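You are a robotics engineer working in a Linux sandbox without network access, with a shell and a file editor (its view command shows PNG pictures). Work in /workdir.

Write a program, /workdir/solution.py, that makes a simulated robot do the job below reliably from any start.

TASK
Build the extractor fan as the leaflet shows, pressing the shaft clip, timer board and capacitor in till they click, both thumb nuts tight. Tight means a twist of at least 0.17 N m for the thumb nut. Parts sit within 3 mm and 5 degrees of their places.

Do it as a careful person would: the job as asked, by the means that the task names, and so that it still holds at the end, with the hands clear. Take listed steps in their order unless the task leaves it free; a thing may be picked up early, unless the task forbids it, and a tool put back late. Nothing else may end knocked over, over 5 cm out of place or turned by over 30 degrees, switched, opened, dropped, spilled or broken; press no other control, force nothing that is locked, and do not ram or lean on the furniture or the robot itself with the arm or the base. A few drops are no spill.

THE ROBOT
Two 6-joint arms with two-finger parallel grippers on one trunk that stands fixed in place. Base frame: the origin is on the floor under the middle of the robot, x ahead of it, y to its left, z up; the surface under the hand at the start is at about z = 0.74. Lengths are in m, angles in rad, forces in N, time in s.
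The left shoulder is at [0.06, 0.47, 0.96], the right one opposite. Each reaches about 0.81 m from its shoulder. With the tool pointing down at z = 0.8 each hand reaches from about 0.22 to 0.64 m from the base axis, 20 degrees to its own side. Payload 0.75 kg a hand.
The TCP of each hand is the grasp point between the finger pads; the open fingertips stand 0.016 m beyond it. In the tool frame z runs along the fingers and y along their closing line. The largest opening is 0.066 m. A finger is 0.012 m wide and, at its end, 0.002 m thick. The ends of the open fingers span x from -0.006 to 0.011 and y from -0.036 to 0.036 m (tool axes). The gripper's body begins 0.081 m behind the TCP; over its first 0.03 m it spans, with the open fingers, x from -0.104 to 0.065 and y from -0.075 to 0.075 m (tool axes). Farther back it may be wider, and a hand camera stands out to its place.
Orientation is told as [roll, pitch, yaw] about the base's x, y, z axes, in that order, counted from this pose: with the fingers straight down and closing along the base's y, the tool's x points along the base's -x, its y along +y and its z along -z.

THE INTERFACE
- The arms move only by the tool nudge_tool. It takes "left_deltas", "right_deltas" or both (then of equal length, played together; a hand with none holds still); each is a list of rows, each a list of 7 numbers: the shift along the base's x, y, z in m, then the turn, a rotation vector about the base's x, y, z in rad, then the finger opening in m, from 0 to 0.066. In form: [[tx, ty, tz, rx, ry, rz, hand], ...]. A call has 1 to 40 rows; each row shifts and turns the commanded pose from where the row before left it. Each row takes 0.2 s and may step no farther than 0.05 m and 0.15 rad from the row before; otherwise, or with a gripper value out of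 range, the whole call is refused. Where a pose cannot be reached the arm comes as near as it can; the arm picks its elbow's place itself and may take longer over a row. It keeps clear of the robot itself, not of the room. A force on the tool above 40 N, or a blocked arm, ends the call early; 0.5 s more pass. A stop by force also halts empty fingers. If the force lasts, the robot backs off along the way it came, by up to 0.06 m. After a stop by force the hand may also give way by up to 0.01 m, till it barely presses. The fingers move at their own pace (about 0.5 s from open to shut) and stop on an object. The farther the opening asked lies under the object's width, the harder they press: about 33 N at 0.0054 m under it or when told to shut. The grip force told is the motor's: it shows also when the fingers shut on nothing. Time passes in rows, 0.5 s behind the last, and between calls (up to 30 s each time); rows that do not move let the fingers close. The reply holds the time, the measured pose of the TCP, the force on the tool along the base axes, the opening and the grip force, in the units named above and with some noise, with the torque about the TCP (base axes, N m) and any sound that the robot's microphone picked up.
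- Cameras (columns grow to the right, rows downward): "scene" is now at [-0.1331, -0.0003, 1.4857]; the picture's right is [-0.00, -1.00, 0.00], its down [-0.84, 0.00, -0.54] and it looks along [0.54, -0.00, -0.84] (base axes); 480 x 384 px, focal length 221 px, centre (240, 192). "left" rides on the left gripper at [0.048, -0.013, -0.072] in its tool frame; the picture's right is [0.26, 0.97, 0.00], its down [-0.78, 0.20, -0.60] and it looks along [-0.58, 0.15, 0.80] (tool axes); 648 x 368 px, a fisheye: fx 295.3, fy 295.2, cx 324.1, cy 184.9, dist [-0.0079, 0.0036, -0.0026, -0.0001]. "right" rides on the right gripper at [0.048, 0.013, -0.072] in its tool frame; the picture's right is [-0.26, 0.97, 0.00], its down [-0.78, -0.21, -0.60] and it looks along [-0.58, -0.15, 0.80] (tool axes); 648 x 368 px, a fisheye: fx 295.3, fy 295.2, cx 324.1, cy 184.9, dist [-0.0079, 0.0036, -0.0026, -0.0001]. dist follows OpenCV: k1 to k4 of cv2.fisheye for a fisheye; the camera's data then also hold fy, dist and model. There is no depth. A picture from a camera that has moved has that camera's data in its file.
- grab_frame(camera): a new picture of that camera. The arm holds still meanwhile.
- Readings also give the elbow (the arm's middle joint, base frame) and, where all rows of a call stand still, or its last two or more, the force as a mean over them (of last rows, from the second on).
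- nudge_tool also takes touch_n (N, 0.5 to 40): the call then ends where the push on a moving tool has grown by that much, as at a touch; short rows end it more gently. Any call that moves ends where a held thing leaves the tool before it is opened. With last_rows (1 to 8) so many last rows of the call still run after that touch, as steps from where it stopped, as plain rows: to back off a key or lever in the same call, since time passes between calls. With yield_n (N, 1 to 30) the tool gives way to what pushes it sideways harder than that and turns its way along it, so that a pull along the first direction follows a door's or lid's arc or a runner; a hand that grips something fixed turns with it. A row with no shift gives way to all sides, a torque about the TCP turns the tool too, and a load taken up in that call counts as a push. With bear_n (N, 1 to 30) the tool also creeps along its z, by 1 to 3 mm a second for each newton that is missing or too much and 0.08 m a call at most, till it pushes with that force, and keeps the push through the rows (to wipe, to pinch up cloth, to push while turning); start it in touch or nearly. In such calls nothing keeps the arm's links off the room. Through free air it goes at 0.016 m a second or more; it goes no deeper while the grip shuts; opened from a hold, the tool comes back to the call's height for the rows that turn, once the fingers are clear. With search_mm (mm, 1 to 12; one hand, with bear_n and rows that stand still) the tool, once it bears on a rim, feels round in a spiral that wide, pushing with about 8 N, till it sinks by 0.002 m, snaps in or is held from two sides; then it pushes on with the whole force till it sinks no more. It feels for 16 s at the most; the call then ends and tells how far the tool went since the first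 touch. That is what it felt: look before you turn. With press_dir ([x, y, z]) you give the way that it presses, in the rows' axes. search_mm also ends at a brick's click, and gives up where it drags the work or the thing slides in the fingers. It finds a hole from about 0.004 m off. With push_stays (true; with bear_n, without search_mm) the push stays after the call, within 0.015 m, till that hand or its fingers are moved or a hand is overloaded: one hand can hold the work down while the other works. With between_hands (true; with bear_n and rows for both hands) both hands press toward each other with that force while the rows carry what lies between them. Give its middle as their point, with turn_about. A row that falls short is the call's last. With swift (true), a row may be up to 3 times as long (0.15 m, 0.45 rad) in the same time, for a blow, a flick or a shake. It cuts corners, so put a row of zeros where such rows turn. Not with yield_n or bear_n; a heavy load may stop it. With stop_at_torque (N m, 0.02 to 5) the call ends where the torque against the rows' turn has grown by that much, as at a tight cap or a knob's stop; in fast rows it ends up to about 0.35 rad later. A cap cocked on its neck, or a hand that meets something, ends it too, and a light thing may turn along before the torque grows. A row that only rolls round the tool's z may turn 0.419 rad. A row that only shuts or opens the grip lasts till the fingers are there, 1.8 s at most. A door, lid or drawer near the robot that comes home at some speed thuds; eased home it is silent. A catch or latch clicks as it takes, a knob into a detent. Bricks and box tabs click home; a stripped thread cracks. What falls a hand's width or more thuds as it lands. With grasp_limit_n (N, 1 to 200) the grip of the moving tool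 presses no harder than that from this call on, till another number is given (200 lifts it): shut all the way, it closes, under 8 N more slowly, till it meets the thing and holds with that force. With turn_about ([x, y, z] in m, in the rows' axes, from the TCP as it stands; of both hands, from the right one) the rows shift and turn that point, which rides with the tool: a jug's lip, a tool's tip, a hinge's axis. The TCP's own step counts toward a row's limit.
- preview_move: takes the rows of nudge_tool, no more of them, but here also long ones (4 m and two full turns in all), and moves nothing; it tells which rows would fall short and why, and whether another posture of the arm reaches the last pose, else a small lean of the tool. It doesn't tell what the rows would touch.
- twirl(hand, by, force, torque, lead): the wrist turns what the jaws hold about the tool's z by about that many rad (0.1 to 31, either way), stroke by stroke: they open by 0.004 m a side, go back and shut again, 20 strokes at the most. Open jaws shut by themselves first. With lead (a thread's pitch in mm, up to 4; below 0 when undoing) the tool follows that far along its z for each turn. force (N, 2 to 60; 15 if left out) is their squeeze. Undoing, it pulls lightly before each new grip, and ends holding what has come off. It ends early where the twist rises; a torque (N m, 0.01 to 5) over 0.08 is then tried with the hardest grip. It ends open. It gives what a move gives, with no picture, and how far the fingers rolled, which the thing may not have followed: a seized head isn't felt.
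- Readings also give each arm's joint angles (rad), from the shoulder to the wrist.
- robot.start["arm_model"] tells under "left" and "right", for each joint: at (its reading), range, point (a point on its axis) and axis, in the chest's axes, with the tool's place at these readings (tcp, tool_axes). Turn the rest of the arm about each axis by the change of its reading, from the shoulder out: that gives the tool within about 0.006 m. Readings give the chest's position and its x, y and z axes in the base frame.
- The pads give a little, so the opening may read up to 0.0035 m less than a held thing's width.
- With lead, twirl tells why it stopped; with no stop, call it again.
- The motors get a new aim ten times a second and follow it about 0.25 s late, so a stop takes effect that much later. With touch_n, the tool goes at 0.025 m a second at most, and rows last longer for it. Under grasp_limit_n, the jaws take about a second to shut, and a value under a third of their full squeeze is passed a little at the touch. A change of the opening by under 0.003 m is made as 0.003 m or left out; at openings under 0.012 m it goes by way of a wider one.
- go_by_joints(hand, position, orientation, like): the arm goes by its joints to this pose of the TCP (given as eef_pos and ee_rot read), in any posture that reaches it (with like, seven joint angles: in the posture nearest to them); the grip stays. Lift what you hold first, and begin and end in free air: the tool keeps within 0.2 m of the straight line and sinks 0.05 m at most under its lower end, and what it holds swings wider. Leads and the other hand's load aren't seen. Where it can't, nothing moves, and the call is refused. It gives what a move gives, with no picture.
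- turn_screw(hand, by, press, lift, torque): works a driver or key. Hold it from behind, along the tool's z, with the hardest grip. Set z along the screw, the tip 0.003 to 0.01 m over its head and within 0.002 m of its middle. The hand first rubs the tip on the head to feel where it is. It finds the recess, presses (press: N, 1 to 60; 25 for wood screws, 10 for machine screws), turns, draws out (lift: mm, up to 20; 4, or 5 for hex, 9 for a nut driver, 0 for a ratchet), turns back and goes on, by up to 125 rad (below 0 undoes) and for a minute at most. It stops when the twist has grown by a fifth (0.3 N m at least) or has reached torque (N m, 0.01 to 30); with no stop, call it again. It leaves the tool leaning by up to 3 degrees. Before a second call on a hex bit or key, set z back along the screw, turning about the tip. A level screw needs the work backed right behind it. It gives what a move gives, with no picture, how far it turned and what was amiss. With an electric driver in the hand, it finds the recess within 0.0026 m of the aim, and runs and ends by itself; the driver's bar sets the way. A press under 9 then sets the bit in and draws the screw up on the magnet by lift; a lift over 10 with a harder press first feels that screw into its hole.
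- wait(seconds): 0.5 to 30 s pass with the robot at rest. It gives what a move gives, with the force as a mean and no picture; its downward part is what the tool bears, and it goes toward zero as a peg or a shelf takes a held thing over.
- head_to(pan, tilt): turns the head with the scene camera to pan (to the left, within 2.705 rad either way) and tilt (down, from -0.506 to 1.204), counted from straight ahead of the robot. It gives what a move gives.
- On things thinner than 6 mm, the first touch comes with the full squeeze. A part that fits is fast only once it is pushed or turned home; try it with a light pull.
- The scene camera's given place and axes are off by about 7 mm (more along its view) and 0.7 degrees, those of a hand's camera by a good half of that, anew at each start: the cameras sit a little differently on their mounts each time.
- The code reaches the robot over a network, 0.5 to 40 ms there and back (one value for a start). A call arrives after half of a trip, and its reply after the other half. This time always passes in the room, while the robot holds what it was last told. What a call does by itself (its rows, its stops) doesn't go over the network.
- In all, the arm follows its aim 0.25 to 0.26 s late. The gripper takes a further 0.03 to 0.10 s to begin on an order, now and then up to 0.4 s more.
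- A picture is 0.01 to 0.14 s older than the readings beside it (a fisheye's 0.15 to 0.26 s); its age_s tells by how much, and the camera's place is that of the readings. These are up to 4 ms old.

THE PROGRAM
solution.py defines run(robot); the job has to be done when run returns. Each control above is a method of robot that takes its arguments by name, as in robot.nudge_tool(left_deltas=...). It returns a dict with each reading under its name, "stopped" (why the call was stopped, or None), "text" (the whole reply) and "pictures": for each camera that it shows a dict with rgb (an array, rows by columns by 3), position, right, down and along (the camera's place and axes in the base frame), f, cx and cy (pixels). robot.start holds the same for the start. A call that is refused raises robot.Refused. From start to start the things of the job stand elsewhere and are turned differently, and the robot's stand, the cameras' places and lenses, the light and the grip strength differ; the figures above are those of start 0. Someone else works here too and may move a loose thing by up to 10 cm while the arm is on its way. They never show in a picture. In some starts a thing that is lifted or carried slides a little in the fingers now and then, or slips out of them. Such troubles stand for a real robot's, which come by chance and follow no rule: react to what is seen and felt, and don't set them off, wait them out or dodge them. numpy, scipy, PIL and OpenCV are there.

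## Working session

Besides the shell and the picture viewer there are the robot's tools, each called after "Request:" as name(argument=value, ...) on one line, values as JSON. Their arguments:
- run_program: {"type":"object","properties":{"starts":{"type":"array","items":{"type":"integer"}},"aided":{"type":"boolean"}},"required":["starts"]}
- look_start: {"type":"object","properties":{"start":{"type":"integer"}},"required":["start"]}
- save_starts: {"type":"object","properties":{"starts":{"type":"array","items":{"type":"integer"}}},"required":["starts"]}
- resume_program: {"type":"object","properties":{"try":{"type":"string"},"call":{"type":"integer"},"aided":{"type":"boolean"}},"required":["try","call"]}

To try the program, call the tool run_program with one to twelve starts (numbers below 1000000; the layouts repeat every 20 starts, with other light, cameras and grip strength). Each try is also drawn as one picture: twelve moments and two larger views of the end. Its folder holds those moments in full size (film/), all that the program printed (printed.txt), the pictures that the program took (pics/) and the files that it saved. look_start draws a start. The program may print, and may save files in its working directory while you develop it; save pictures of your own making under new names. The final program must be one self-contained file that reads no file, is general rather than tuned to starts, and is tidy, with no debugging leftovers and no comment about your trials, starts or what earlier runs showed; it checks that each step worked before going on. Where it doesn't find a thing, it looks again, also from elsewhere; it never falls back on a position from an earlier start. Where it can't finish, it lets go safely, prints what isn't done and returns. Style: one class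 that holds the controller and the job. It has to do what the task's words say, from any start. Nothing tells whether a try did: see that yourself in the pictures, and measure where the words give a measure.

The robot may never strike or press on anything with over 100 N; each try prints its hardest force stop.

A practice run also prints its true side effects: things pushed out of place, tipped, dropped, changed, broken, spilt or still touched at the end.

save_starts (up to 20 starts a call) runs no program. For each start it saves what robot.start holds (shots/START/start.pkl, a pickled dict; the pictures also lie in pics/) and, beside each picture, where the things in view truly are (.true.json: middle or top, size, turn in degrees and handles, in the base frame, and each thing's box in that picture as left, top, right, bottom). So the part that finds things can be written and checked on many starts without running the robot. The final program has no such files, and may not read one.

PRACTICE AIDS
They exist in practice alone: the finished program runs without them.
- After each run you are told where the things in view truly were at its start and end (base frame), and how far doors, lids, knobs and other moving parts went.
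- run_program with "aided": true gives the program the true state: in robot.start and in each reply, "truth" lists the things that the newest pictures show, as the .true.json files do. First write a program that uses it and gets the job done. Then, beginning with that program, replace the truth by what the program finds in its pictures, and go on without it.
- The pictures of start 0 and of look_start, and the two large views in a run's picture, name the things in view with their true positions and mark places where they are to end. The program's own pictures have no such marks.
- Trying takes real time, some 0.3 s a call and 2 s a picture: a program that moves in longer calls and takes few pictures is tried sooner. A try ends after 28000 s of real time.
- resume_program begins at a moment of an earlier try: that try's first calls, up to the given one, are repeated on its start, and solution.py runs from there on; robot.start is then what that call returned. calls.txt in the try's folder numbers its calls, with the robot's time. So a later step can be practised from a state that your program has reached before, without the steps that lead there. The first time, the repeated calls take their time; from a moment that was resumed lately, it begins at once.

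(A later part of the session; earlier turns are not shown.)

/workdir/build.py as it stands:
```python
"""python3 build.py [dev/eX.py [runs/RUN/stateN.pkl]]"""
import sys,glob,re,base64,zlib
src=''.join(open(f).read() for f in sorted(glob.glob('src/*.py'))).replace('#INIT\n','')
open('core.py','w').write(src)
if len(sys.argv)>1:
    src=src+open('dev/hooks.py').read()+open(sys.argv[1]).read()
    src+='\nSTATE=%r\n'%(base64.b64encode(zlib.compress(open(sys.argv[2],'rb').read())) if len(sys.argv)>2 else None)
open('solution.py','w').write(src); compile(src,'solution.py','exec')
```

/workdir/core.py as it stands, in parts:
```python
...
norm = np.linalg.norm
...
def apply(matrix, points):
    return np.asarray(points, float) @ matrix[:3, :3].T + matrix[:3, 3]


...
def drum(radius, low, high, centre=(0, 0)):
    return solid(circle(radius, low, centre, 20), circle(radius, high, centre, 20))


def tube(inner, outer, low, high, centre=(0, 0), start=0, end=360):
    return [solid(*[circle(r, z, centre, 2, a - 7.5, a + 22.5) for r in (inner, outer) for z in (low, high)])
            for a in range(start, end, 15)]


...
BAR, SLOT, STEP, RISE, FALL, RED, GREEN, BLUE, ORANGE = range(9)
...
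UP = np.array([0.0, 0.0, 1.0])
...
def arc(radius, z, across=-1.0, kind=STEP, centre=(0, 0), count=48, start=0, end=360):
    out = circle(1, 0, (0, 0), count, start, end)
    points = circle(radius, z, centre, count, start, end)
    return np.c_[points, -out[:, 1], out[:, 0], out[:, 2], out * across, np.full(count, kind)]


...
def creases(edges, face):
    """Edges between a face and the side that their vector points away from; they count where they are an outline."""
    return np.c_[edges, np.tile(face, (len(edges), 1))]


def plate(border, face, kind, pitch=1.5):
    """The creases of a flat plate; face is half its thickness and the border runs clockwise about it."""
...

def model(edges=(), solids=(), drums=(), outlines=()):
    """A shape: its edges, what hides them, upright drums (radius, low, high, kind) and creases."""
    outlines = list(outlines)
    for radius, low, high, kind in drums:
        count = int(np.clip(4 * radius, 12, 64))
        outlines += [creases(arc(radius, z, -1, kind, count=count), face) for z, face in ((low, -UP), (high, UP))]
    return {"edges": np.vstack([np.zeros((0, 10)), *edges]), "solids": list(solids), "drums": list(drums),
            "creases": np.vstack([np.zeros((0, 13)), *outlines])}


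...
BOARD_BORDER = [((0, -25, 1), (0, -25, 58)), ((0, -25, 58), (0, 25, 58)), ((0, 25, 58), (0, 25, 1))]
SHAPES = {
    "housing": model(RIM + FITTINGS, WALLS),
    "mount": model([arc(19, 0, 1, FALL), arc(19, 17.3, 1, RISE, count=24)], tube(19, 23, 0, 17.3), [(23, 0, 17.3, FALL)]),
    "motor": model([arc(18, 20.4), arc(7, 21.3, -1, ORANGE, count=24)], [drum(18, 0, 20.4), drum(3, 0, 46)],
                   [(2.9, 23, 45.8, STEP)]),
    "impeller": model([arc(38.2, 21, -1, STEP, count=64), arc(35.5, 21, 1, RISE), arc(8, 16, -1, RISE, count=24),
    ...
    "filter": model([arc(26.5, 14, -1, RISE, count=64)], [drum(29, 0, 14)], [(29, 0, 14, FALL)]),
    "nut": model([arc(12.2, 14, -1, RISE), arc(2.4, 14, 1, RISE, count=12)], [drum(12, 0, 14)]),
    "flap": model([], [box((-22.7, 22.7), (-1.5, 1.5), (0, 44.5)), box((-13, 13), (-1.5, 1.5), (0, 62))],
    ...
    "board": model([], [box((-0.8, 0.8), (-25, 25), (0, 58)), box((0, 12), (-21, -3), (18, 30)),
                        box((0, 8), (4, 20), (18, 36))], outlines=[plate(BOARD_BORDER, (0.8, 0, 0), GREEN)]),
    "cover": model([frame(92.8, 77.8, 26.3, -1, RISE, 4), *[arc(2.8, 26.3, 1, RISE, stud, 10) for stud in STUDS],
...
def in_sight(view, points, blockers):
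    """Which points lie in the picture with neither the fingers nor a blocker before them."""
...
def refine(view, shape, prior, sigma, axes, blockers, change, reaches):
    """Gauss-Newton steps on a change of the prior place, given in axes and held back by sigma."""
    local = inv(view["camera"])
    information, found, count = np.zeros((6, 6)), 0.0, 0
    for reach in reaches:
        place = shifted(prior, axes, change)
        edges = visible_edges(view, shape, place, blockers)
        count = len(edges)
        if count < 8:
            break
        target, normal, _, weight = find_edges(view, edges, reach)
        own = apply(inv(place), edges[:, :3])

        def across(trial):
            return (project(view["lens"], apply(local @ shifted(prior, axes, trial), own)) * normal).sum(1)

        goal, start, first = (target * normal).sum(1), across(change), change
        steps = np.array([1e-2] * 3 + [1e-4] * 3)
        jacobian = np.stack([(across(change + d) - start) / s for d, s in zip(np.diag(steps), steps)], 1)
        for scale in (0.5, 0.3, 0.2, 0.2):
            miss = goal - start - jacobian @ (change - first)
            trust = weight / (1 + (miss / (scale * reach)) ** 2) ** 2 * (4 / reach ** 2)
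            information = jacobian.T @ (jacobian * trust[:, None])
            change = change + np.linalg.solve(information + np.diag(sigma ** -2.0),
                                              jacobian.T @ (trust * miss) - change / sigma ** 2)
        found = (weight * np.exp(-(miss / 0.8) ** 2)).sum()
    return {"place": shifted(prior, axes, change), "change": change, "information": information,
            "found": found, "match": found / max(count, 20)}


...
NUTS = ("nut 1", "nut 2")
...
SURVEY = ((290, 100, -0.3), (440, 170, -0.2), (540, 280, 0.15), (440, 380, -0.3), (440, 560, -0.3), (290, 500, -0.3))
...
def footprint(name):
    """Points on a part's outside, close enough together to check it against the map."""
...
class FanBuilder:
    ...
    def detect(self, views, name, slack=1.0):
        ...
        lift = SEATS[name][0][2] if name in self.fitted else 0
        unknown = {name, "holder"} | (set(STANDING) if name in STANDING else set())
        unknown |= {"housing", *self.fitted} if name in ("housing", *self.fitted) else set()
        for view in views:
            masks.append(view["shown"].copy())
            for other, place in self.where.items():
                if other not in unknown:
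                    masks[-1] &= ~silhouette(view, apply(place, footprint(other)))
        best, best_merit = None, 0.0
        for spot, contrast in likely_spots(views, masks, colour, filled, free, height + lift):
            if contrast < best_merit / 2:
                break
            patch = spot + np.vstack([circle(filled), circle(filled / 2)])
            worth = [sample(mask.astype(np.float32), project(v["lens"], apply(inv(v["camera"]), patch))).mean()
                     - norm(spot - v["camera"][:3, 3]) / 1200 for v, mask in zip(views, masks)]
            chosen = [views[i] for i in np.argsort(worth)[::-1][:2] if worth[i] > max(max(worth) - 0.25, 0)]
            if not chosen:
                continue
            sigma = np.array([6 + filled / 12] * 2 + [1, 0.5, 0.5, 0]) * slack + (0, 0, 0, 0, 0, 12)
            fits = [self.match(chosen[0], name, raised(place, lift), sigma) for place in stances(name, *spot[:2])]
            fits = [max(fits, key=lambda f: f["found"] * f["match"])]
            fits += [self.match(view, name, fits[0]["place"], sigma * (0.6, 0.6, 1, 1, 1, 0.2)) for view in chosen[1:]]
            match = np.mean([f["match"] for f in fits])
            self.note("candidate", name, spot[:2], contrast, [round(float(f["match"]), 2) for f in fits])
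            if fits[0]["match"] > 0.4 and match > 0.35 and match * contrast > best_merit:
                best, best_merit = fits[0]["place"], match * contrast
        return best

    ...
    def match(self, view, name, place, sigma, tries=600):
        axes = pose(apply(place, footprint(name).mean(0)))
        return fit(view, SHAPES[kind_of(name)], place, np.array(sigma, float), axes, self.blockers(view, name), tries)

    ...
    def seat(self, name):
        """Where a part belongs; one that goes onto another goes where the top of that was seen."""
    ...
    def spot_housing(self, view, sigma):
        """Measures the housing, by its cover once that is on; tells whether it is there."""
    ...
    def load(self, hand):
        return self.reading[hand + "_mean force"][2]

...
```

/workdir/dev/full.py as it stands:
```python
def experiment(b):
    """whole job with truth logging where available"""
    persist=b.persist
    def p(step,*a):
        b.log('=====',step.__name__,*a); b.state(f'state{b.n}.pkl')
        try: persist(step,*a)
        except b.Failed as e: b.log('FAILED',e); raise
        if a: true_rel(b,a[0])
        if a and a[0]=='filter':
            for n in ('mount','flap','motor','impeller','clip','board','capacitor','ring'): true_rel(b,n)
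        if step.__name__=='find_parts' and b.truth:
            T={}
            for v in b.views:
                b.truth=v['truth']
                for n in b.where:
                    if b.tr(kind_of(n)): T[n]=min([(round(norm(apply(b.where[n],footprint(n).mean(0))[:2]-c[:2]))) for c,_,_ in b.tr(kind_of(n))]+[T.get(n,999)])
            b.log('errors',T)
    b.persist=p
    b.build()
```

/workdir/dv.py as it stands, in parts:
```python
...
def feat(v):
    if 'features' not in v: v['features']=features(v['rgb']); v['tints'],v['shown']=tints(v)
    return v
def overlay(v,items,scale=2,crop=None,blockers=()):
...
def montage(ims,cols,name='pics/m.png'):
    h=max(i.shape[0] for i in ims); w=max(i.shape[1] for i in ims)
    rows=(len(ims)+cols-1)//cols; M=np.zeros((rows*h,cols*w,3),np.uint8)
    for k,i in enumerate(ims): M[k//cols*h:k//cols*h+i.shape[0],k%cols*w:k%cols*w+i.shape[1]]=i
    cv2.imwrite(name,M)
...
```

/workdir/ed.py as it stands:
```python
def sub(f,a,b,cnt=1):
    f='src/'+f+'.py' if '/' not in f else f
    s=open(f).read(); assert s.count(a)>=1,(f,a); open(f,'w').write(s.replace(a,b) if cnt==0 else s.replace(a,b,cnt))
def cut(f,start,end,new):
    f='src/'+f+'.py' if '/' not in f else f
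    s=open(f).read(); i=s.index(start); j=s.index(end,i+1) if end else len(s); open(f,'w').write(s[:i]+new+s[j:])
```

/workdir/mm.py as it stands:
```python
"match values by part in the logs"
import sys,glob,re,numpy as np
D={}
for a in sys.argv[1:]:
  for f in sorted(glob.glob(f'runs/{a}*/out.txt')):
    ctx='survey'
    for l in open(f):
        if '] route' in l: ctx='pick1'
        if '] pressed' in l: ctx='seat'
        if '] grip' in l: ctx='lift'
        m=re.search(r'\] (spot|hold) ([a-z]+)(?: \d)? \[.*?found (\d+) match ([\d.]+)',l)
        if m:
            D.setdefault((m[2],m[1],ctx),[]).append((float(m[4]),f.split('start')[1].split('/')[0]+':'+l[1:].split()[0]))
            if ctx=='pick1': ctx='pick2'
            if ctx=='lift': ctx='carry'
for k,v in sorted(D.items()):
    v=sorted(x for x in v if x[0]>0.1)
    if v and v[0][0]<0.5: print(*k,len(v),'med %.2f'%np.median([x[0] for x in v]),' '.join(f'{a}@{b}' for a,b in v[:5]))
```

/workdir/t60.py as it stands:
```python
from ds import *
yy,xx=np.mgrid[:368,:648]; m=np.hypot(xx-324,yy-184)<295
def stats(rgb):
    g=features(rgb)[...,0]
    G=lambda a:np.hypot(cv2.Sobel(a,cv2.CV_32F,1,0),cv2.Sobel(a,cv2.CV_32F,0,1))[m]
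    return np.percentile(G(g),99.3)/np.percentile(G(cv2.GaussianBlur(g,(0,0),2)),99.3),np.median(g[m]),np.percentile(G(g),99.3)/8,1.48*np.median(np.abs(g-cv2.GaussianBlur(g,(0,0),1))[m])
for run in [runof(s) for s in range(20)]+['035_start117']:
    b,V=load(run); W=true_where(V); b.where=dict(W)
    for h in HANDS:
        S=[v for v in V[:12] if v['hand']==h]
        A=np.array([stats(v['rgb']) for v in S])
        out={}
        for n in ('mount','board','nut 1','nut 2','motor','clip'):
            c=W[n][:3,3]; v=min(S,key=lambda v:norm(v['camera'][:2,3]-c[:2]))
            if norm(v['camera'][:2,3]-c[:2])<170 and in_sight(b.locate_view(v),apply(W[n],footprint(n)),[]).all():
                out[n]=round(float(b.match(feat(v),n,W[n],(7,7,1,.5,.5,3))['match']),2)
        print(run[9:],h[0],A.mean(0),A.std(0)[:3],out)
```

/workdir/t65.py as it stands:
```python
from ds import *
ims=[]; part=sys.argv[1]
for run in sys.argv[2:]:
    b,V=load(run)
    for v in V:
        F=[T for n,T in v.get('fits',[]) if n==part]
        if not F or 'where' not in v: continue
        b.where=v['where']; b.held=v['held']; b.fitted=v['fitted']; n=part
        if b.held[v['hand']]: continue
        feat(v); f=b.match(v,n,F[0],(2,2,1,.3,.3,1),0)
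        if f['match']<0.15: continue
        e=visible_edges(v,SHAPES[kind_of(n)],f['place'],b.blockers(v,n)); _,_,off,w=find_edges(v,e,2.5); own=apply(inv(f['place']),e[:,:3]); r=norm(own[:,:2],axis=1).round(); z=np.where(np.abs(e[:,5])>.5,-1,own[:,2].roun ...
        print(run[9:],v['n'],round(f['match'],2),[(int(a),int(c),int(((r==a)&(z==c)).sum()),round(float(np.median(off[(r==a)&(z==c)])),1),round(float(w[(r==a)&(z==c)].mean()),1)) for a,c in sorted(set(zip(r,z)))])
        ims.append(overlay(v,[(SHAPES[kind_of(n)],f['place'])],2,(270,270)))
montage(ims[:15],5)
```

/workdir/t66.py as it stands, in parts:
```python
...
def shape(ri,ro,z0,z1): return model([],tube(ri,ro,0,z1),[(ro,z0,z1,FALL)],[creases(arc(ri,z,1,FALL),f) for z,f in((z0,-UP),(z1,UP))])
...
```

```bash
cd /workdir && grep -h -B1 "LOST" runs/02[2-9]*/out.txt runs/03*/out.txt | grep " spot " | awk '{print $4,$5,$(NF-2),$NF}' | sed 's/\[[^ ]*//' | sort | tr '\n' ';'; echo; python3 mm.py 030 031 035
```

```text
board  22 0.23;capacitor  105 0.89;capacitor  107 0.91;capacitor  12 0.08;capacitor  31 0.26;capacitor  34 0.29;capacitor  4 0.04;capacitor  8 0.07;cover  130 0.40;filter  0 0.00;flap  5 0.06;motor  0 0.00;motor  0 0.00;motor  0 0.00;motor  0 0.00;motor  1 0.01;motor  11 0.11;nut 1 22 0.36;nut 1 23 0.39;nut 2 0 0.00;
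board hold carry 33 med 0.43 0.21@101:434 0.21@14:415 0.27@14:407 0.3@15:533 0.32@13:432
board hold lift 14 med 0.72 0.45@14:405 0.46@102:394 0.56@9:414 0.57@8:414 0.61@11:404
board spot pick1 14 med 0.59 0.42@13:422 0.48@8:402 0.54@11:392 0.55@102:384 0.55@14:394
board spot pick2 14 med 0.63 0.44@8:406 0.45@12:362 0.45@14:397 0.46@102:387 0.48@13:425
board spot seat 14 med 0.53 0.37@14:437 0.43@102:433 0.43@103:449 0.45@8:444 0.46@9:444
capacitor hold carry 46 med 0.83 0.39@11:474 0.49@9:459 0.51@11:491 0.59@102:470 0.6@103:461
capacitor hold lift 34 med 0.83 0.26@15:475 0.42@11:472 0.48@8:458 0.56@12:419 0.66@9:457
capacitor spot pick1 40 med 0.90 0.26@15:604 0.29@15:592 0.57@11:482 0.76@103:451 0.77@13:462
clip hold carry 29 med 0.65 0.27@11:370 0.28@11:362 0.37@8:378 0.43@9:379 0.45@14:330
clip hold lift 14 med 0.60 0.3@11:360 0.44@101:362 0.5@14:326 0.5@9:367 0.51@116:400
flap hold lift 14 med 0.82 0.39@8:239 0.58@102:213 0.65@15:229 0.71@15:237 0.77@116:238
flap spot seat 14 med 0.68 0.43@101:256 0.51@100:263 0.55@13:290 0.59@103:262 0.61@14:222
housing spot seat 129 med 0.85 0.31@116:224 0.32@101:181 0.32@13:222 0.34@13:224 0.43@13:226
motor hold carry 32 med 0.52 0.31@14:246 0.34@15:290 0.39@8:297 0.41@103:288 0.42@101:281
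mount hold carry 35 med 0.61 0.44@10:139 0.48@13:179 0.49@15:173 0.5@15:178 0.52@102:154
mount spot pick1 21 med 0.56 0.46@15:153 0.48@103:108 0.51@103:134 0.52@15:138 0.54@101:111
mount spot pick2 21 med 0.53 0.43@11:69 0.46@15:156 0.49@15:165 0.51@101:114 0.51@15:134
mount spot seat 14 med 0.44 0.31@8:227 0.37@102:199 0.39@15:224 0.41@14:174 0.42@9:202
nut hold carry 50 med 0.42 0.15@101:905 0.17@101:720 0.18@101:711 0.2@9:704 0.24@100:869
nut hold lift 29 med 0.69 0.32@9:692 0.52@102:841 0.52@11:857 0.54@101:709 0.58@103:657
nut spot pick1 31 med 0.88 0.36@9:672 0.39@9:676 0.43@9:680 0.6@10:930 0.76@13:649
nut spot pick2 29 med 0.84 0.35@9:684 0.52@10:934 0.71@13:653 0.74@10:668 0.74@13:820
nut spot seat 31 med 0.40 0.2@101:737 0.28@101:739 0.3@101:741 0.3@8:823 0.31@116:753
```

```bash
cd /workdir && sed -i 's/if b.held\[v\[.hand.\]\]: continue/if b.held[v["hand"]] and part=="mount": continue/; s/b.fitted=v\[.fitted.\]/b.fitted=v.get("fitted",[])/' t65.py && python3 t65.py board 031_start12 031_start14 024_start8 | cut -c1-14
```

```text
12 358 0.74 [(
12 362 0.66 [(
12 370 0.85 [(
12 372 0.65 [(
12 380 0.43 [(
12 405 0.49 [(
14 394 0.54 [(
14 397 0.46 [(
14 405 0.51 [(
14 407 0.38 [(
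14 415 0.31 [(
14 437 0.37 [(
```

View /workdir/pics/m.png

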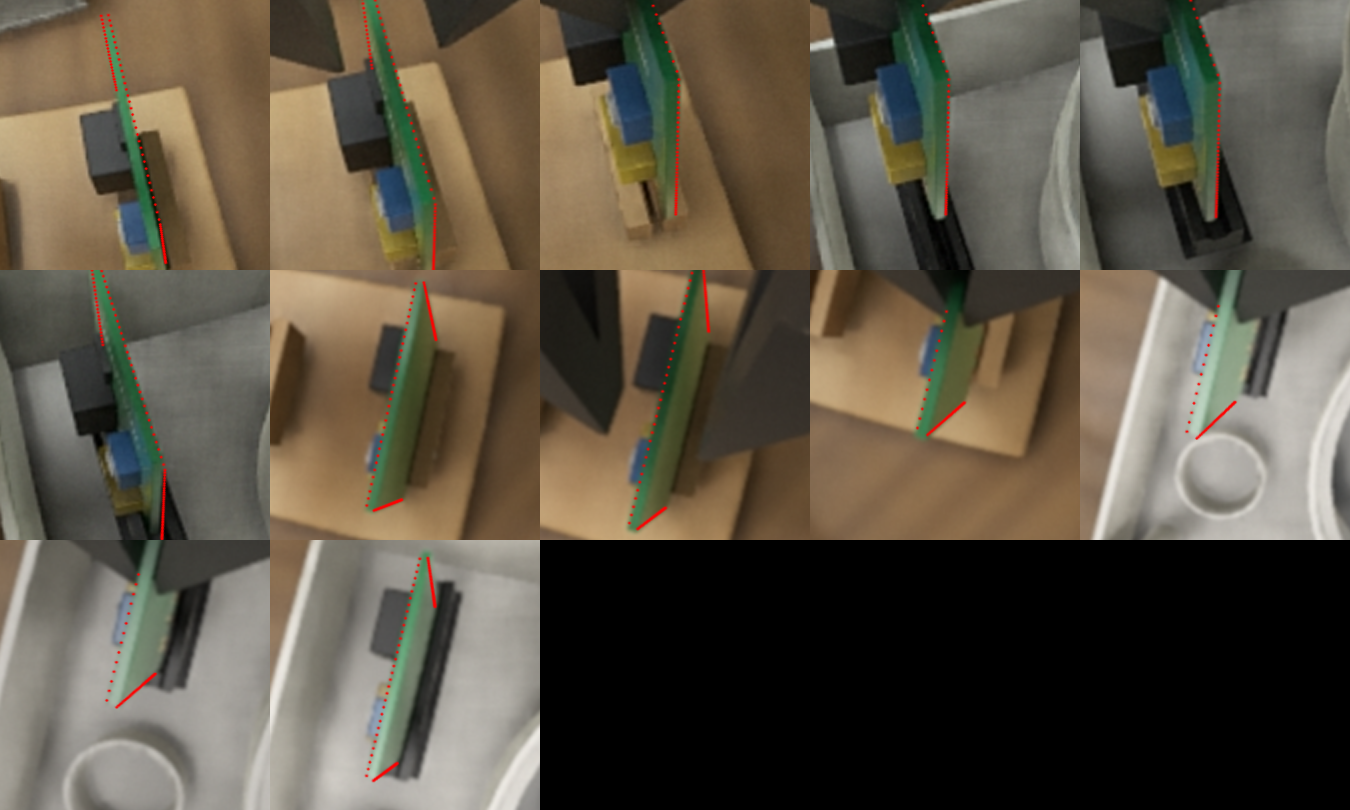

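```bash
cd /workdir && cat > /tmp/e.py <<'EOF'
from ed import *
sub('b_shapes','''def model(edges=(), solids=(), drums=(), outlines=()):
    """A shape: its edges, what hides them, upright drums (radius, low, high, kind) and creases."""''','''def model(edges=(), solids=(), drums=(), outlines=(), fuzz=0.8):
    """A shape: its edges, what hides them, upright drums (radius, low, high, kind) and creases.

    fuzz tells by how many pixels its edges may stray in a picture."""''')
sub('b_shapes','''"creases": np.vstack([np.zeros((0, 13)), *outlines])}''','''"creases": np.vstack([np.zeros((0, 13)), *outlines]), "fuzz": fuzz}''')
sub('b_shapes','''    "mount": model([arc(19, 0, 1, FALL), arc(19, 17.3, 1, RISE, count=24)], tube(19, 23, 0, 17.3), [(23, 0, 17.3, FALL)]),''',
'''    "mount": model([], tube(18.7, 23, 0, 17.3), [(23, 0, 17.3, FALL)],
                   [creases(arc(18.7, z, 1, FALL, count=32), face) for z, face in ((0.6, -UP), (17.3, UP))], 1.3),''')
sub('b_shapes','''outlines=[plate(BOARD_BORDER, (0.8, 0, 0), GREEN)]),''','''[], [plate(BOARD_BORDER, (0.8, 0, 0), GREEN)], 1.2),''')
sub('c_fit','(miss / 0.8)','(miss / shape["fuzz"])')
sub('dd_survey','''        best, best_merit = None, 0.0
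''','''        best, best_merit, least = None, 0.0, 0.4 if len(views) <= 2 * len(SURVEY) else 0.32
''')
sub('dd_survey','''fits[0]["match"] > 0.4 and match > 0.35 and''','''fits[0]["match"] > least and match > least - 0.05 and''')
EOF
PYTHONPATH=. python3 /tmp/e.py && python3 build.py dev/full.py && python3 t66.py "[]" && python3 t65.py board 031_start12 031_start14 | cut -c1-12 | tr '\n' ';'
cat > t67.py <<'EOF'
from ds import *
ims=[]
for run in sys.argv[1:]:
    b,V=load(run); o={True:[],False:[]}
    for v in V:
        if 'cover' not in v.get('fitted',[]) or v['held'][v['hand']]: continue
        b.where=v['where']; b.held=v['held']; b.fitted=v['fitted']; feat(v); b.note=lambda *a:0
        b.spot_housing(v,(2,2,1,.3,.3,1))
        for n in NUTS:
            T=b.where[n] if n in b.fitted else b.seat(n)
            if norm(T[:3,3]-v['camera'][:3,3])<240 and in_sight(v,apply(T,footprint(n)),[]).mean()>.8:
                f=v['features']; r=[]
                for g in (1,1.5,2):
                    v['features']=f*g; F=b.match(v,n,T,(1.5,1.5,1,1.5,1.5,1.5)); r.append(round(float(F['match']),2))
                v['features']=f; o[n in b.fitted].append(r); ims.append(overlay(v,[(SHAPES['nut'],F['place'])],2,(200,200)))
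    print(run,o)
montage(ims[:18],6)
EOF
python3 t67.py 031_start12 031_start14 033_start10 030_start15 027_start15 022_start1 022_start3
```

```text
base table 24 0.66/0.56 dxy 0.11 dz 0.05 | held 32 0.76/0.59 dxy 0.11 dz 0.07 | seat 6 0.65/0.58 dxy 0.22 dz -0.11 | far 19 0.67/0.41 dxy 0.25 dz -0.14 |
12 358 0.83 ;12 362 0.71 ;12 370 0.87 ;12 372 0.69 ;12 380 0.48 ;12 405 0.53 ;14 394 0.61 ;14 397 0.53 ;14 405 0.56 ;14 407 0.39 ;14 415 0.32 ;14 437 0.4 [;031_start12 {True: [[0.56, 0.57, 0.58], [0.16, 0.17, 0.18], [0.82, 0.86, 0.86], [0.47, 0.48, 0.49], [0.55, 0.57, 0.59], [0.55, 0.57, 0.57]], False: [[0.06, 0.07, 0.08], [0.16, 0.08, 0.12]]}
031_start14 {True: [], False: []}
033_start10 {True: [], False: []}
030_start15 {True: [], False: []}
027_start15 {True: [], False: []}
022_start1 {True: [], False: []}
022_start3 {True: [], False: []}
```

View /workdir/pics/m.png

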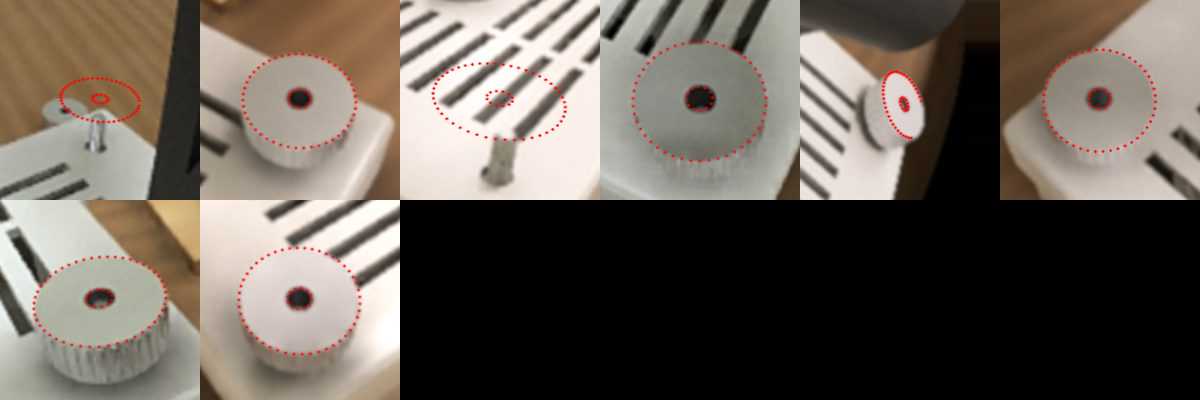

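```bash
cd /workdir && cat > /tmp/e.py <<'EOF'
from ed import *
sub('b_shapes','arc(2.4, 14, 1, RISE, count=12)], [drum(12, 0, 14)]),','arc(2.5, 14, 1, RISE, count=20)], [drum(12, 0, 14)]),')
EOF
PYTHONPATH=. python3 /tmp/e.py && python3 build.py dev/full.py && python3 t67.py 031_start12 && python3 t65.py "nut 1" 031_start12 | cut -c1-150 && python3 t65.py "nut 2" 031_start12 | cut -c1-150; python3 t60.py | grep -o "'nut .': [0-9.]*" | awk '{print $3}' | sort | head -5; grep -n "study\|stand\|calibrated\|FAILED\|route housing\|spot housing\|hold housing" runs/035_start116/out.txt | head -50
```

```text
031_start12 {True: [[0.57, 0.59, 0.61], [0.27, 0.27, 0.27], [0.8, 0.83, 0.84], [0.54, 0.55, 0.56], [0.62, 0.64, 0.65], [0.57, 0.59, 0.59]], False: [[0.05, 0.06, 0.08], [0.17, 0.11, 0.18]]}
12 604 0.92 [(2, 14, 8, -0.2, 1.0), (3, 14, 12, -0.2, 1.0), (12, 14, 48, -0.0, 1.0)]
12 608 0.89 [(2, 14, 5, -0.4, 1.0), (3, 14, 15, -0.3, 1.0), (12, 14, 48, 0.0, 1.0)]
12 616 0.94 [(2, 14, 14, -0.0, 1.0), (3, 14, 6, -0.0, 1.0), (12, 14, 34, 0.0, 1.0)]
12 618 0.73 [(2, 14, 10, 0.3, 1.0), (3, 14, 10, 0.3, 1.0), (12, 14, 34, 0.0, 0.7)]
12 625 0.78 [(2, 14, 8, 0.2, 1.0), (3, 14, 12, 0.3, 1.0), (12, 14, 34, 0.0, 0.8)]
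12 643 0.57 [(2, 14, 11, -0.2, 1.0), (3, 14, 9, -0.3, 1.0), (12, 14, 48, -0.2, 0.5)]
12 772 0.91 [(2, 14, 12, -0.3, 1.0), (3, 14, 8, -0.3, 1.0), (12, 14, 48, -0.1, 1.0)]
12 775 0.85 [(2, 14, 11, -0.4, 1.0), (3, 14, 9, 0.0, 1.0), (12, 14, 48, -0.0, 1.0)]
12 783 0.79 [(2, 14, 9, 0.1, 1.0), (3, 14, 11, 0.3, 1.0), (12, 14, 34, 0.0, 1.0)]
12 785 0.51 [(2, 14, 10, 0.9, 1.0), (3, 14, 10, 0.7, 1.0), (12, 14, 34, 0.0, 0.6)]
12 793 0.47 [(2, 14, 9, 0.1, 1.0), (3, 14, 11, 0.8, 1.0), (12, 14, 34, -0.1, 0.5)]
12 809 0.54 [(2, 14, 9, 0.0, 1.0), (3, 14, 11, -0.0, 1.0), (12, 14, 48, -1.5, 0.4)]
0.78
0.8
0.81
0.81
0.83
13:[29 74s] study left 0 0.1 True
14:[31 77s] study left 0 0.5 True
15:[33 82s] study left 0.7 0.45 True
16:[35 85s] study left 0.9 0 True
17:[37 88s] study left 1.9 0 True
18:[39 96s] study left -0.7 0.45 True
19:[41 99s] study left -0.9 0 True
20:[43 103s] study left -1.9 0 True
21:[46 117s] study right 0 0.1 True
22:[48 120s] study right 0 0.5 True
23:[50 125s] study right 0.7 0.45 True
24:[52 128s] study right 0.9 0 True
25:[54 130s] study right 1.9 0 True
26:[56 136s] study right -0.7 0.45 True
27:[58 139s] study right -0.9 0 True
28:[60 142s] study right -1.9 0 True
29:[60 142s] calibrated [2.02 2.33 1.41 3.09 1.03 1.99 2.16 2.71 2.89 1.91 3.32 2.47 4.29 2.54 3.23 4.48 2.53 2.16 3.36 4.22 0.44 3.17] [ 24.73   0.74  -1.83 -48.02   5.54  51.53  -1.25  -0.65   0.82] [  1.49  -4.25   6.48 -16.94  20.    66.3    3.89   1.43  -5.82]
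135:[86 215s] stand [335.  60.] 150.0 ['mount'] 13.41 [  inf 13.56 13.41 13.79 13.83 13.87 14.61 15.83 16.45 17.23 18.47]
146:[109 258s] route housing left 30 1.77 [335.  60. 740.] True
147:[112 267s] spot housing [0.04 0.14 0.1 ] [0.07 0.01 0.02] found 242 match 0.83
148:[116 270s] spot housing [-0.21 -0.06  0.06] [ 0.11 -0.05  0.  ] found 190 match 0.86
150:[124 281s] hold housing [-0.43  0.53 -0.2 ] [-0.47 -0.46  4.5 ] found 155 match 0.80 slid [-0.43  0.53 -0.21] [-0.47 -0.46  4.5 ] found 155 match 0.80
152:[126 286s] hold housing [-0.45  0.53 -0.31] [-0.66 -0.47  4.34] found 165 match 0.85 slid [-0.44  0.53 -0.31] [-0.67 -0.48  4.34] found 165 match 0.85
158:[137 306s] study left 0 0.1 True
159:[139 309s] study left 0 0.5 True
160:[141 314s] study left 0.7 0.45 True
161:[143 317s] study left 0.9 0 True
162:[145 321s] study left 1.9 0 True
163:[148 333s] study right 0 0.1 True
164:[150 337s] study right 0 0.5 True
165:[152 342s] study right 0.7 0.45 True
166:[154 346s] study right 0.9 0 True
167:[156 348s] study right 1.9 0 True
168:[156 348s] calibrated [2.27 2.34 1.73 2.57 0.91 1.97 2.09 3.15 2.87 2.67 3.3  1.63 4.85 3.03 3.38 5.3  2.22 2.27 3.33 4.18 0.77 3.15 2.42 3.4  1.85 1.1  1.57 3.04 1.35 2.68 1.88 3.67] [ 23.5    0.74  -1.98 -48.18   5.91  51.6   -1.29  -0.7    0.84] [  1.63  -3.     4.6  -16.97  20.08  65.92   3.5    1.19  -5.88]
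178:[168 370s] spot housing [ 0.41 -1.01  0.16] [0.33 0.12 0.08] found 163 match 0.69
181:[172 374s] spot housing [-0.07 -0.21  0.06] [ 0.03 -0.06  0.04] found 139 match 0.70
207:[224 445s] spot housing [ 1.27 -3.57 -0.15] [-0.05 -0.02 -1.32] found 87 match 0.31
220:[240 470s] spot housing [ 1.69 -0.39 -0.21] [-0.12  0.12 -6.23] found 186 match 0.89
223:[249 479s] spot housing [ 0.08 -0.05  0.08] [-0.03  0.07 -0.11] found 171 match 0.89
239:[276 516s] spot housing [-0.23 -0.84  0.13] [-0.    0.04 -0.16] found 161 match 0.86
252:[293 542s] spot housing [-1.11  0.24 -0.27] [-0.07 -0.15  0.05] found 131 match 0.78
255:[304 554s] spot housing [-0.    0.13 -0.03] [-0.06 -0.05  0.03] found 113 match 0.75
279:[338 602s] spot housing [-0.02  0.05  0.27] [-0.06 -0.12 -0.22] found 155 match 0.79
292:[351 624s] spot housing [-0.07  0.33 -0.27] [-0.05 -0.09  0.02] found 131 match 0.83
295:[360 634s] spot housing [-0.05 -0.09  0.15] [0.03 0.02 0.1 ] found 123 match 0.81
313:[389 673s] spot housing [-0.59  0.86  0.12] [-0.05 -0.02 -0.04] found 167 match 0.85
328:[404 697s] spot housing [ 0.15 -0.05 -0.48] [ 0.07 -0.    0.06] found 132 match 0.90
331:[419 713s] spot housing [ 0.04 -0.01  0.16] [-0.01 -0.04 -0.1 ] found 114 match 0.88
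342:[438 738s] spot housing [ 0.03 -0.19  0.02] [0.08 0.04 0.02] found 164 match 0.88
355:[455 767s] spot housing [-0.46 -0.6  -0.09] [0.13 0.11 0.11] found 189 match 0.88
```

```bash
cd /workdir && sed -n 176,222p runs/035_start116/out.txt | cut -c1-200; tail -8 runs/035_start116/out.txt | cut -c1-200; for r in 035_start101:181 031_start13:222; do grep -n "^\[${r#*:} " runs/${r%:*}/out.txt | cut -c1-170;  grep "spot housing" runs/${r%:*}/out.txt | head -8 | cut -c1-150; done
```

```text
[168 370s] hold mount [0.41 0.19 0.64] [-0.77 -0.23  0.34] found 51 match 0.73 slid [0.52 0.04 1.51] [-0.25 -0.99  0.03] found 51 match 0.72
[168 370s] inhand mount below tcp 16.49 tilt 0 0.7 err [-0.36 -0.91 -1.43] w 4.6
[168 370s] spot housing [ 0.41 -1.01  0.16] [0.33 0.12 0.08] found 163 match 0.69
[172 374s] hold mount [0.47 0.14 0.42] [-1.1  -0.4   0.39] found 39 match 0.56 slid [0.65 0.04 1.1 ] [-0.68 -1.3   0.04] found 39 match 0.55
[172 374s] inhand mount below tcp 16.44 tilt 0 0.29 err [-0.45  0.48 -1.07] w 4.6
[172 374s] spot housing [-0.07 -0.21  0.06] [ 0.03 -0.06  0.04] found 139 match 0.70
[180 384s] lower [ 0.52 -0.01  9.79] [0.35, 0.22, 0.86]
[181 386s] lower [0.1  0.59 6.67] [-0.08, 0.25, 0.89]
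[182 387s] lower [0.4  0.7  5.37] [-1.27, -2.27, 1.45]
[183 389s] lower [0.6  0.9  4.87] [-3.01, -4.31, 3.59]
[184 390s] lower [0.3  1.8  3.85] [-0.95, -1.49, 2.54]
[185 392s] lower [0.31 1.8  3.97] [-1.33, -1.12, 1.92]
[186 393s] lower [0.29 1.2  0.85] [1.49, 2.2, 7.64]
[186 393s] inserted mount [0. 0. 0.] -1.15
[187 395s] bear 6.0 [ 0.22  1.1  -1.21] [-1.07, -1.77, 6.56]
[188 396s] bear 10 [-0.71 -0.4  -1.32] [2.88, 5.53, 6.12]
[189 398s] bear 10 [-0.69 -0.2  -1.49] [-2.13, -2.58, 12.6]
[190 399s] pressed mount -1.49 False
[197 409s]   !! nudge_tool None ['right hand out of reach, approached as far as the arm can: row 5 (row 5: joint 2 at its end (1 is at the shoulder); short by 0.004 m and 0.017 rad)']
[201 414s]   !! nudge_tool None ['right hand out of reach, approached as far as the arm can: row 1 (row 1: joint 2 at its end (1 is at the shoulder); short by 0.012 m and 0.017 rad)']
[201 414s] bear 6.0 [ 4.51  6.99 81.36] [-3.45, -6.18, 2.05]
[202 415s] bear 10 [-11.38 -19.61  16.77] [1.04, 1.05, 0.55]
[203 416s]   !! nudge_tool None ['right hand out of reach, approached as far as the arm can: row 1 (row 1: joint 2 at its end (1 is at the shoulder); short by 0.022 m and 0.017 rad)']
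[203 416s] bear 10 [ -6.81 -13.2   11.51] [1.04, 1.05, 0.55]
[204 418s] bear 10 [-3.67 -9.4  -4.62] [0.98, -0.48, 2.38]
[205 419s] tamped mount -4.62 0.0
[216 434s] bear 6.0 [ 1.33 -1.91  2.75] [-1.27, -3.66, 12.76]
[217 436s] bear 10 [ 1.1  -2.01  2.6 ] [2.49, 1.95, 8.67]
[218 437s] bear 10 [ 1.31 -1.9  -1.56] [-1.35, -3.66, 15.59]
[219 439s] bear 10 [ 1.2  -2.   -1.38] [2.8, 2.18, 8.62]
[220 440s] tamped mount -1.38 4.6
[224 445s] spot housing [ 1.27 -3.57 -0.15] [-0.05 -0.02 -1.32] found 87 match 0.31
[224 445s] spot mount [ 1.47 -3.1  -0.52] [-0.08 -0.23 -0.  ] found 36 match 0.44
[224 445s] seated mount [-2.39  2.61 -1.79] 0.16
[224 445s] TRUE mount [-21.99  -0.77  13.  ] -225 1 H (array([334.,  50., 782.]), 144.0)
[224 445s] ===== install flap
[224 445s] route flap right 9 1.73 [345.57 -19.56 743.77] True
[226 450s] spot flap [-0.25 -1.25 -0.05] [-0.14 -0.9  -3.76] found 57 match 0.68
[230 454s] spot flap [-0.62 -0.81 -0.2 ] [-0.01 -0.03 -0.33] found 58 match 0.73
[236 462s] grip flap 1.5 32.7 [-1.66 -0.92 -1.82  0.   -0.01 -0.  ]
[238 464s] hold flap [0.03 0.37 0.18] [0.11 0.32 0.07] found 35 match 0.77 slid [-0.24  0.15  3.63] [0.02 0.33 0.02] found 38 match 0.81
[238 464s] inhand flap below tcp 37.52 tilt 1 0.93 err [ 0.    0.   -0.47] w 1.5
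[240 470s] hold flap [0.03 0.19 0.09] [-0.01  0.07 -0.01] found 38 match 0.87 slid [-0.1   0.1   1.37] [-0.01  0.02 -0.05] found 39 match 0.87
[240 470s] inhand flap below tcp 37.56 tilt 1 0.79 err [ 1.18 -2.02 -0.36] w 1.5
[240 470s] spot housing [ 1.69 -0.39 -0.21] [-0.12  0.12 -6.23] found 186 match 0.89
[249 479s] hold flap [0.02 0.47 0.21] [0.18 0.56 0.07] found 34 match 0.77 slid [-0.82  0.23  2.16] [-0.04  1.76  0.02] found 37 match 0.79
[249 479s] inhand flap below tcp 38.07 tilt 0 1.05 err [ 0.33 -1.26  0.1 ] w 1.5
[917 1508s] bear 3 [ 0.   -0.29 -1.  ] [3.81, -3.41, 0.39]
[918 1509s] bear 3 [ 0.01 -0.28 -1.1 ] [0.41, -0.48, 2.26]
[919 1510s] pressed nut 2 -1.1 False
[923 1515s] spot cover [0.13 0.14 0.46] [ 0.09 -0.05  0.43] found 99 match 0.84
[923 1515s] spot nut 2 [-0.55 -0.88 -0.05] [-0.02  0.12  0.  ] found 35 match 0.58
[923 1515s] seated nut 2 [-0.17  1.34 -1.14] 0.11
[923 1515s] FAILED the hands don't get at nut 2 together
[924 1520s] cpu 162.36
170:[181 378s] spot housing [ 0.95 -0.13 -0.3 ] [ 0.05 -0.1  -0.86] found 58 match 0.32
171:[181 378s] spot mount [0.73 0.34 0.96] [-0.86 -0.28 -0.  ] found 65 match 0.55
172:[181 378s] seated mount [-1.33 -0.24  0.37] 0.58
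173:[181 378s] TRUE mount [-22.2   -0.38  13.  ] 304 0 H (array([328.,  54., 782.]), -125.0)
174:[181 378s] ===== install flap
175:[181 378s] route flap right 11 3.05 [396.62  69.6  744.41] True
[65 190s] spot housing [-0.26  0.36  0.2 ] [ 0.16 -0.14  0.03] found 269 match 0.76
[69 194s] spot housing [ 0.21 -0.15 -0.01] [-0.02 -0.09 -0.01] found 202 match 0.72
[123 298s] spot housing [ 0.07  0.17 -0.26] [ 0.06 -0.07 -0.1 ] found 172 match 0.86
[131 307s] spot housing [ 0.12 -0.03  0.52] [ 0.06 -0.03  0.12] found 96 match 0.79
[181 378s] spot housing [ 0.95 -0.13 -0.3 ] [ 0.05 -0.1  -0.86] found 58 match 0.32
[198 405s] spot housing [-1.92  0.09 -0.11] [ 0.02  0.17 -5.77] found 147 match 0.95
[208 416s] spot housing [ 0.37 -0.07  0.02] [-0.01  0.05 -0.01] found 140 match 0.93
[256 484s] spot housing [ 0.5  -1.24  0.3 ] [ 0.01  0.05 -0.17] found 168 match 0.95
160:[222 454s] spot housing [ 0.78  1.9  -0.08] [ 0.01  0.01 -0.42] found 76 match 0.32
161:[222 454s] spot mount [-0.47 -0.09  0.06] [-0.2  -0.15 -0.  ] found 7 match 0.05
[114 268s] spot housing [-0.04 -0.04  0.01] [ 0.04 -0.14 -0.  ] found 221 match 0.83
[118 272s] spot housing [-0.31  0.16  0.02] [ 0.03 -0.02 -0.03] found 181 match 0.81
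[171 387s] spot housing [ 0.46  0.45 -0.62] [ 0.36 -0.29  0.17] found 180 match 0.81
[179 396s] spot housing [-0.25 -0.18 -0.15] [ 0.   -0.05 -0.08] found 127 match 0.79
[222 454s] spot housing [ 0.78  1.9  -0.08] [ 0.01  0.01 -0.42] found 76 match 0.32
[224 457s] spot housing [-2.56  1.19 -0.2 ] [-0.01  0.03 -0.37] found 119 match 0.34
[226 461s] spot housing [7.2  2.3  3.09] [-0.02 -0.47 -0.55] found 172 match 0.43
[241 486s] spot housing [ 4.62  2.75 -1.17] [ 0.15  0.04 -0.01] found 155 match 0.83
```

```bash
cd /workdir && sed -n 143,171p runs/035_start101/out.txt | cut -c1-170; echo; sed -n 128,168p runs/031_start13/out.txt | cut -c1-170; grep -h "out of reach" runs/03[0135]*/out.txt | wc -l;  grep -c "out of reach" runs/03[0135]*/out.txt | grep -v ":0"
```

```text
[123 298s] inhand mount below tcp 15.75 tilt 1 0.23 err [ 0.31 -0.4  -1.15] w 4.3
[123 298s] spot housing [ 0.07  0.17 -0.26] [ 0.06 -0.07 -0.1 ] found 172 match 0.86
[131 307s] hold mount [ 0.98  0.33 -0.45] [-1.28  0.57  0.81] found 44 match 0.54 slid [ 2.22  0.52 -0.56] [-0.72 -3.34  0.11] found 51 match 0.61
[131 307s] inhand mount below tcp 16.51 tilt 1 0.38 err [ 0.64  0.16 -0.41] w 4.2
[131 307s] spot housing [ 0.12 -0.03  0.52] [ 0.06 -0.03  0.12] found 96 match 0.79
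[138 316s] lower [0.44 0.58 8.58] [0.51, -0.7, 0.73]
[139 318s] lower [0.06 0.65 6.  ] [-1.38, 1.46, 3.05]
[140 319s] lower [ 0.72 -0.17  5.2 ] [-1.63, 2.02, 3.39]
[141 321s] lower [ 0.5  -0.67  4.09] [-1.25, 1.59, 3.85]
[142 322s] lower [ 0.5  -0.67  4.09] [-0.97, 2.05, 3.83]
[143 324s] lower [ 0.5  -0.67  3.99] [-1.49, 2.23, 4.47]
[143 324s] inserted mount [0. 0. 0.] 1.99
[144 325s] bear 6.0 [-0.27  0.36  2.09] [-0.74, 0.37, 1.61]
[145 327s] bear 10 [-0.18  0.34  1.09] [0.93, -1.17, 4.13]
[146 328s] bear 10 [-0.27  0.94 -0.6 ] [-0.18, 0.28, 8.84]
[147 330s] bear 10 [-0.15  0.95 -0.7 ] [-1.34, 2.43, 12.19]
[148 331s] pressed mount -0.7 False
[159 347s] bear 6.0 [ 0.16 -1.1   2.09] [-1.62, 1.25, 4.99]
[160 349s] bear 10 [-0.18 -0.83  1.69] [0.61, -3.02, 7.62]
[161 350s] bear 10 [ 0.03 -1.12 -0.02] [-2.2, 2.63, 14.42]
[162 352s] bear 10 [-0.07 -1.12 -0.02] [0.07, -1.99, 7.75]
[163 353s] tamped mount -0.02 4.6
[173 367s] bear 6.0 [0.64 0.35 2.4 ] [-1.19, 2.43, 9.68]
[174 369s] bear 10 [0.51 0.43 2.39] [1.31, -2.8, 6.98]
[175 370s] bear 10 [0.62 0.44 1.39] [-1.07, 1.89, 12.85]
[176 372s] bear 10 [0.64 0.36 1.39] [-0.57, 1.21, 8.58]
[177 373s] tamped mount 1.39 4.6
[181 378s] spot housing [ 0.95 -0.13 -0.3 ] [ 0.05 -0.1  -0.86] found 58 match 0.32
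[181 378s] spot mount [0.73 0.34 0.96] [-0.86 -0.28 -0.  ] found 65 match 0.55

[151 342s] study right 0.7 0.45 True
[153 346s] study right 0.9 0 True
[155 351s] study right 1.9 0 True
[155 351s] calibrated [3.21 2.18 3.35 2.66 3.35 3.12 3.83 4.02 3.29 3.62 1.88 1.19 1.44 1.88 2.8  2.1  2.7  1.71 4.17 2.91 4.35 1.65 1.52 2.83 6.39 5.87 5.96 6.04 6.56 2.
[155 351s] ===== install mount
[155 351s] route mount left 0 3.53 [295.63  22.83 744.  ] True
[159 368s] spot mount [-0.36  0.31  1.46] [-0.03  0.   -0.  ] found 69 match 0.60
[161 370s] spot mount [-0.45 -0.29  0.04] [ 0.01 -0.01 -0.  ] found 67 match 0.64
[167 377s] grip mount 3.8 15.9 [-4.05 -1.92  0.04  0.01 -0.02 -0.  ]
[169 380s] hold mount [-2.26  0.98 -0.06] [-1.23 -1.85 -1.47] found 49 match 0.57 slid [-2.86  0.9  -0.54] [-1.38 -3.2   0.22] found 54 match 0.62
[169 380s] inhand mount below tcp 18.95 tilt 0 1.91 err [0.   0.   1.24] w 3.8
[171 387s] hold mount [-2.15  1.05  0.8 ] [-2.09 -1.89 -1.32] found 52 match 0.59 slid [-2.57  1.06  1.18] [-1.37 -3.67  0.31] found 55 match 0.62
[171 387s] inhand mount below tcp 17.74 tilt 1 0.93 err [ 0.56  0.33 -0.73] w 3.5
[171 387s] spot housing [ 0.46  0.45 -0.62] [ 0.36 -0.29  0.17] found 180 match 0.81
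[179 396s] hold mount [-1.97  1.    0.79] [-2.12 -2.19 -1.19] found 42 match 0.48 slid [-2.54  1.02  1.25] [-1.36 -3.76  0.29] found 50 match 0.55
[179 396s] inhand mount below tcp 17.78 tilt 2 0.53 err [ 0.13  0.59 -0.54] w 3.5
[179 396s] spot housing [-0.25 -0.18 -0.15] [ 0.   -0.05 -0.08] found 127 match 0.79
[187 406s] lower [-0.91  1.75 10.22] [0.8, -0.45, 0.25]
[188 407s] lower [-0.71  0.56  5.39] [-1.69, 2.21, 0.78]
[189 409s] lower [0.11 0.16 3.5 ] [-0.28, 0.45, 4.72]
[190 410s] lower [0.44 0.06 2.52] [-1.04, 1.01, 5.67]
[191 412s] lower [ 0.83 -0.93  2.53] [-2.42, 5.09, 6.57]
[191 412s] inserted mount [0. 0. 0.] 0.53
[192 413s] bear 6.0 [ 0.45 -0.04  0.63] [2.41, -4.18, 4.83]
[193 415s] bear 10 [ 0.69 -0.33  0.58] [-1.77, 4.45, 16.45]
[194 416s] bear 10 [ 0.34 -0.04  0.52] [2.35, -4.17, 6.66]
[195 418s] pressed mount 0.52 False
[206 432s] bear 6.0 [0.77 0.49 6.64] [2.52, -3.45, 2.92]
[207 434s] bear 10 [-4.28  2.87 -4.71] [-1.16, 0.6, 2.89]
[208 435s] tamped mount -4.71 0.0
[217 447s] bear 6.0 [-1.88  1.25 -5.46] [-0.7, 0.22, 2.73]
[218 449s] tamped mount -5.46 0.0
[222 454s] spot housing [ 0.78  1.9  -0.08] [ 0.01  0.01 -0.42] found 76 match 0.32
[222 454s] spot mount [-0.47 -0.09  0.06] [-0.2  -0.15 -0.  ] found 7 match 0.05
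[224 457s] spot housing [-2.56  1.19 -0.2 ] [-0.01  0.03 -0.37] found 119 match 0.34
[224 457s] spot mount [ 0.52 -0.5   0.11] [0.01 0.02 0.  ] found 7 match 0.05
[226 461s] spot housing [7.2  2.3  3.09] [-0.02 -0.47 -0.55] found 172 match 0.43
[226 461s] spot mount [1.86 2.8  0.61] [0.38 0.31 0.01] found 79 match 0.60
[226 461s] seated mount [2.86 2.   1.  ] 0.21
[226 461s] TRUE mount [-21.53   0.7   13.  ] -151 1 H (array([322.,  48., 782.]), 15.0)
[226 461s] ===== install flap
3
runs/035_start116/out.txt:3
```

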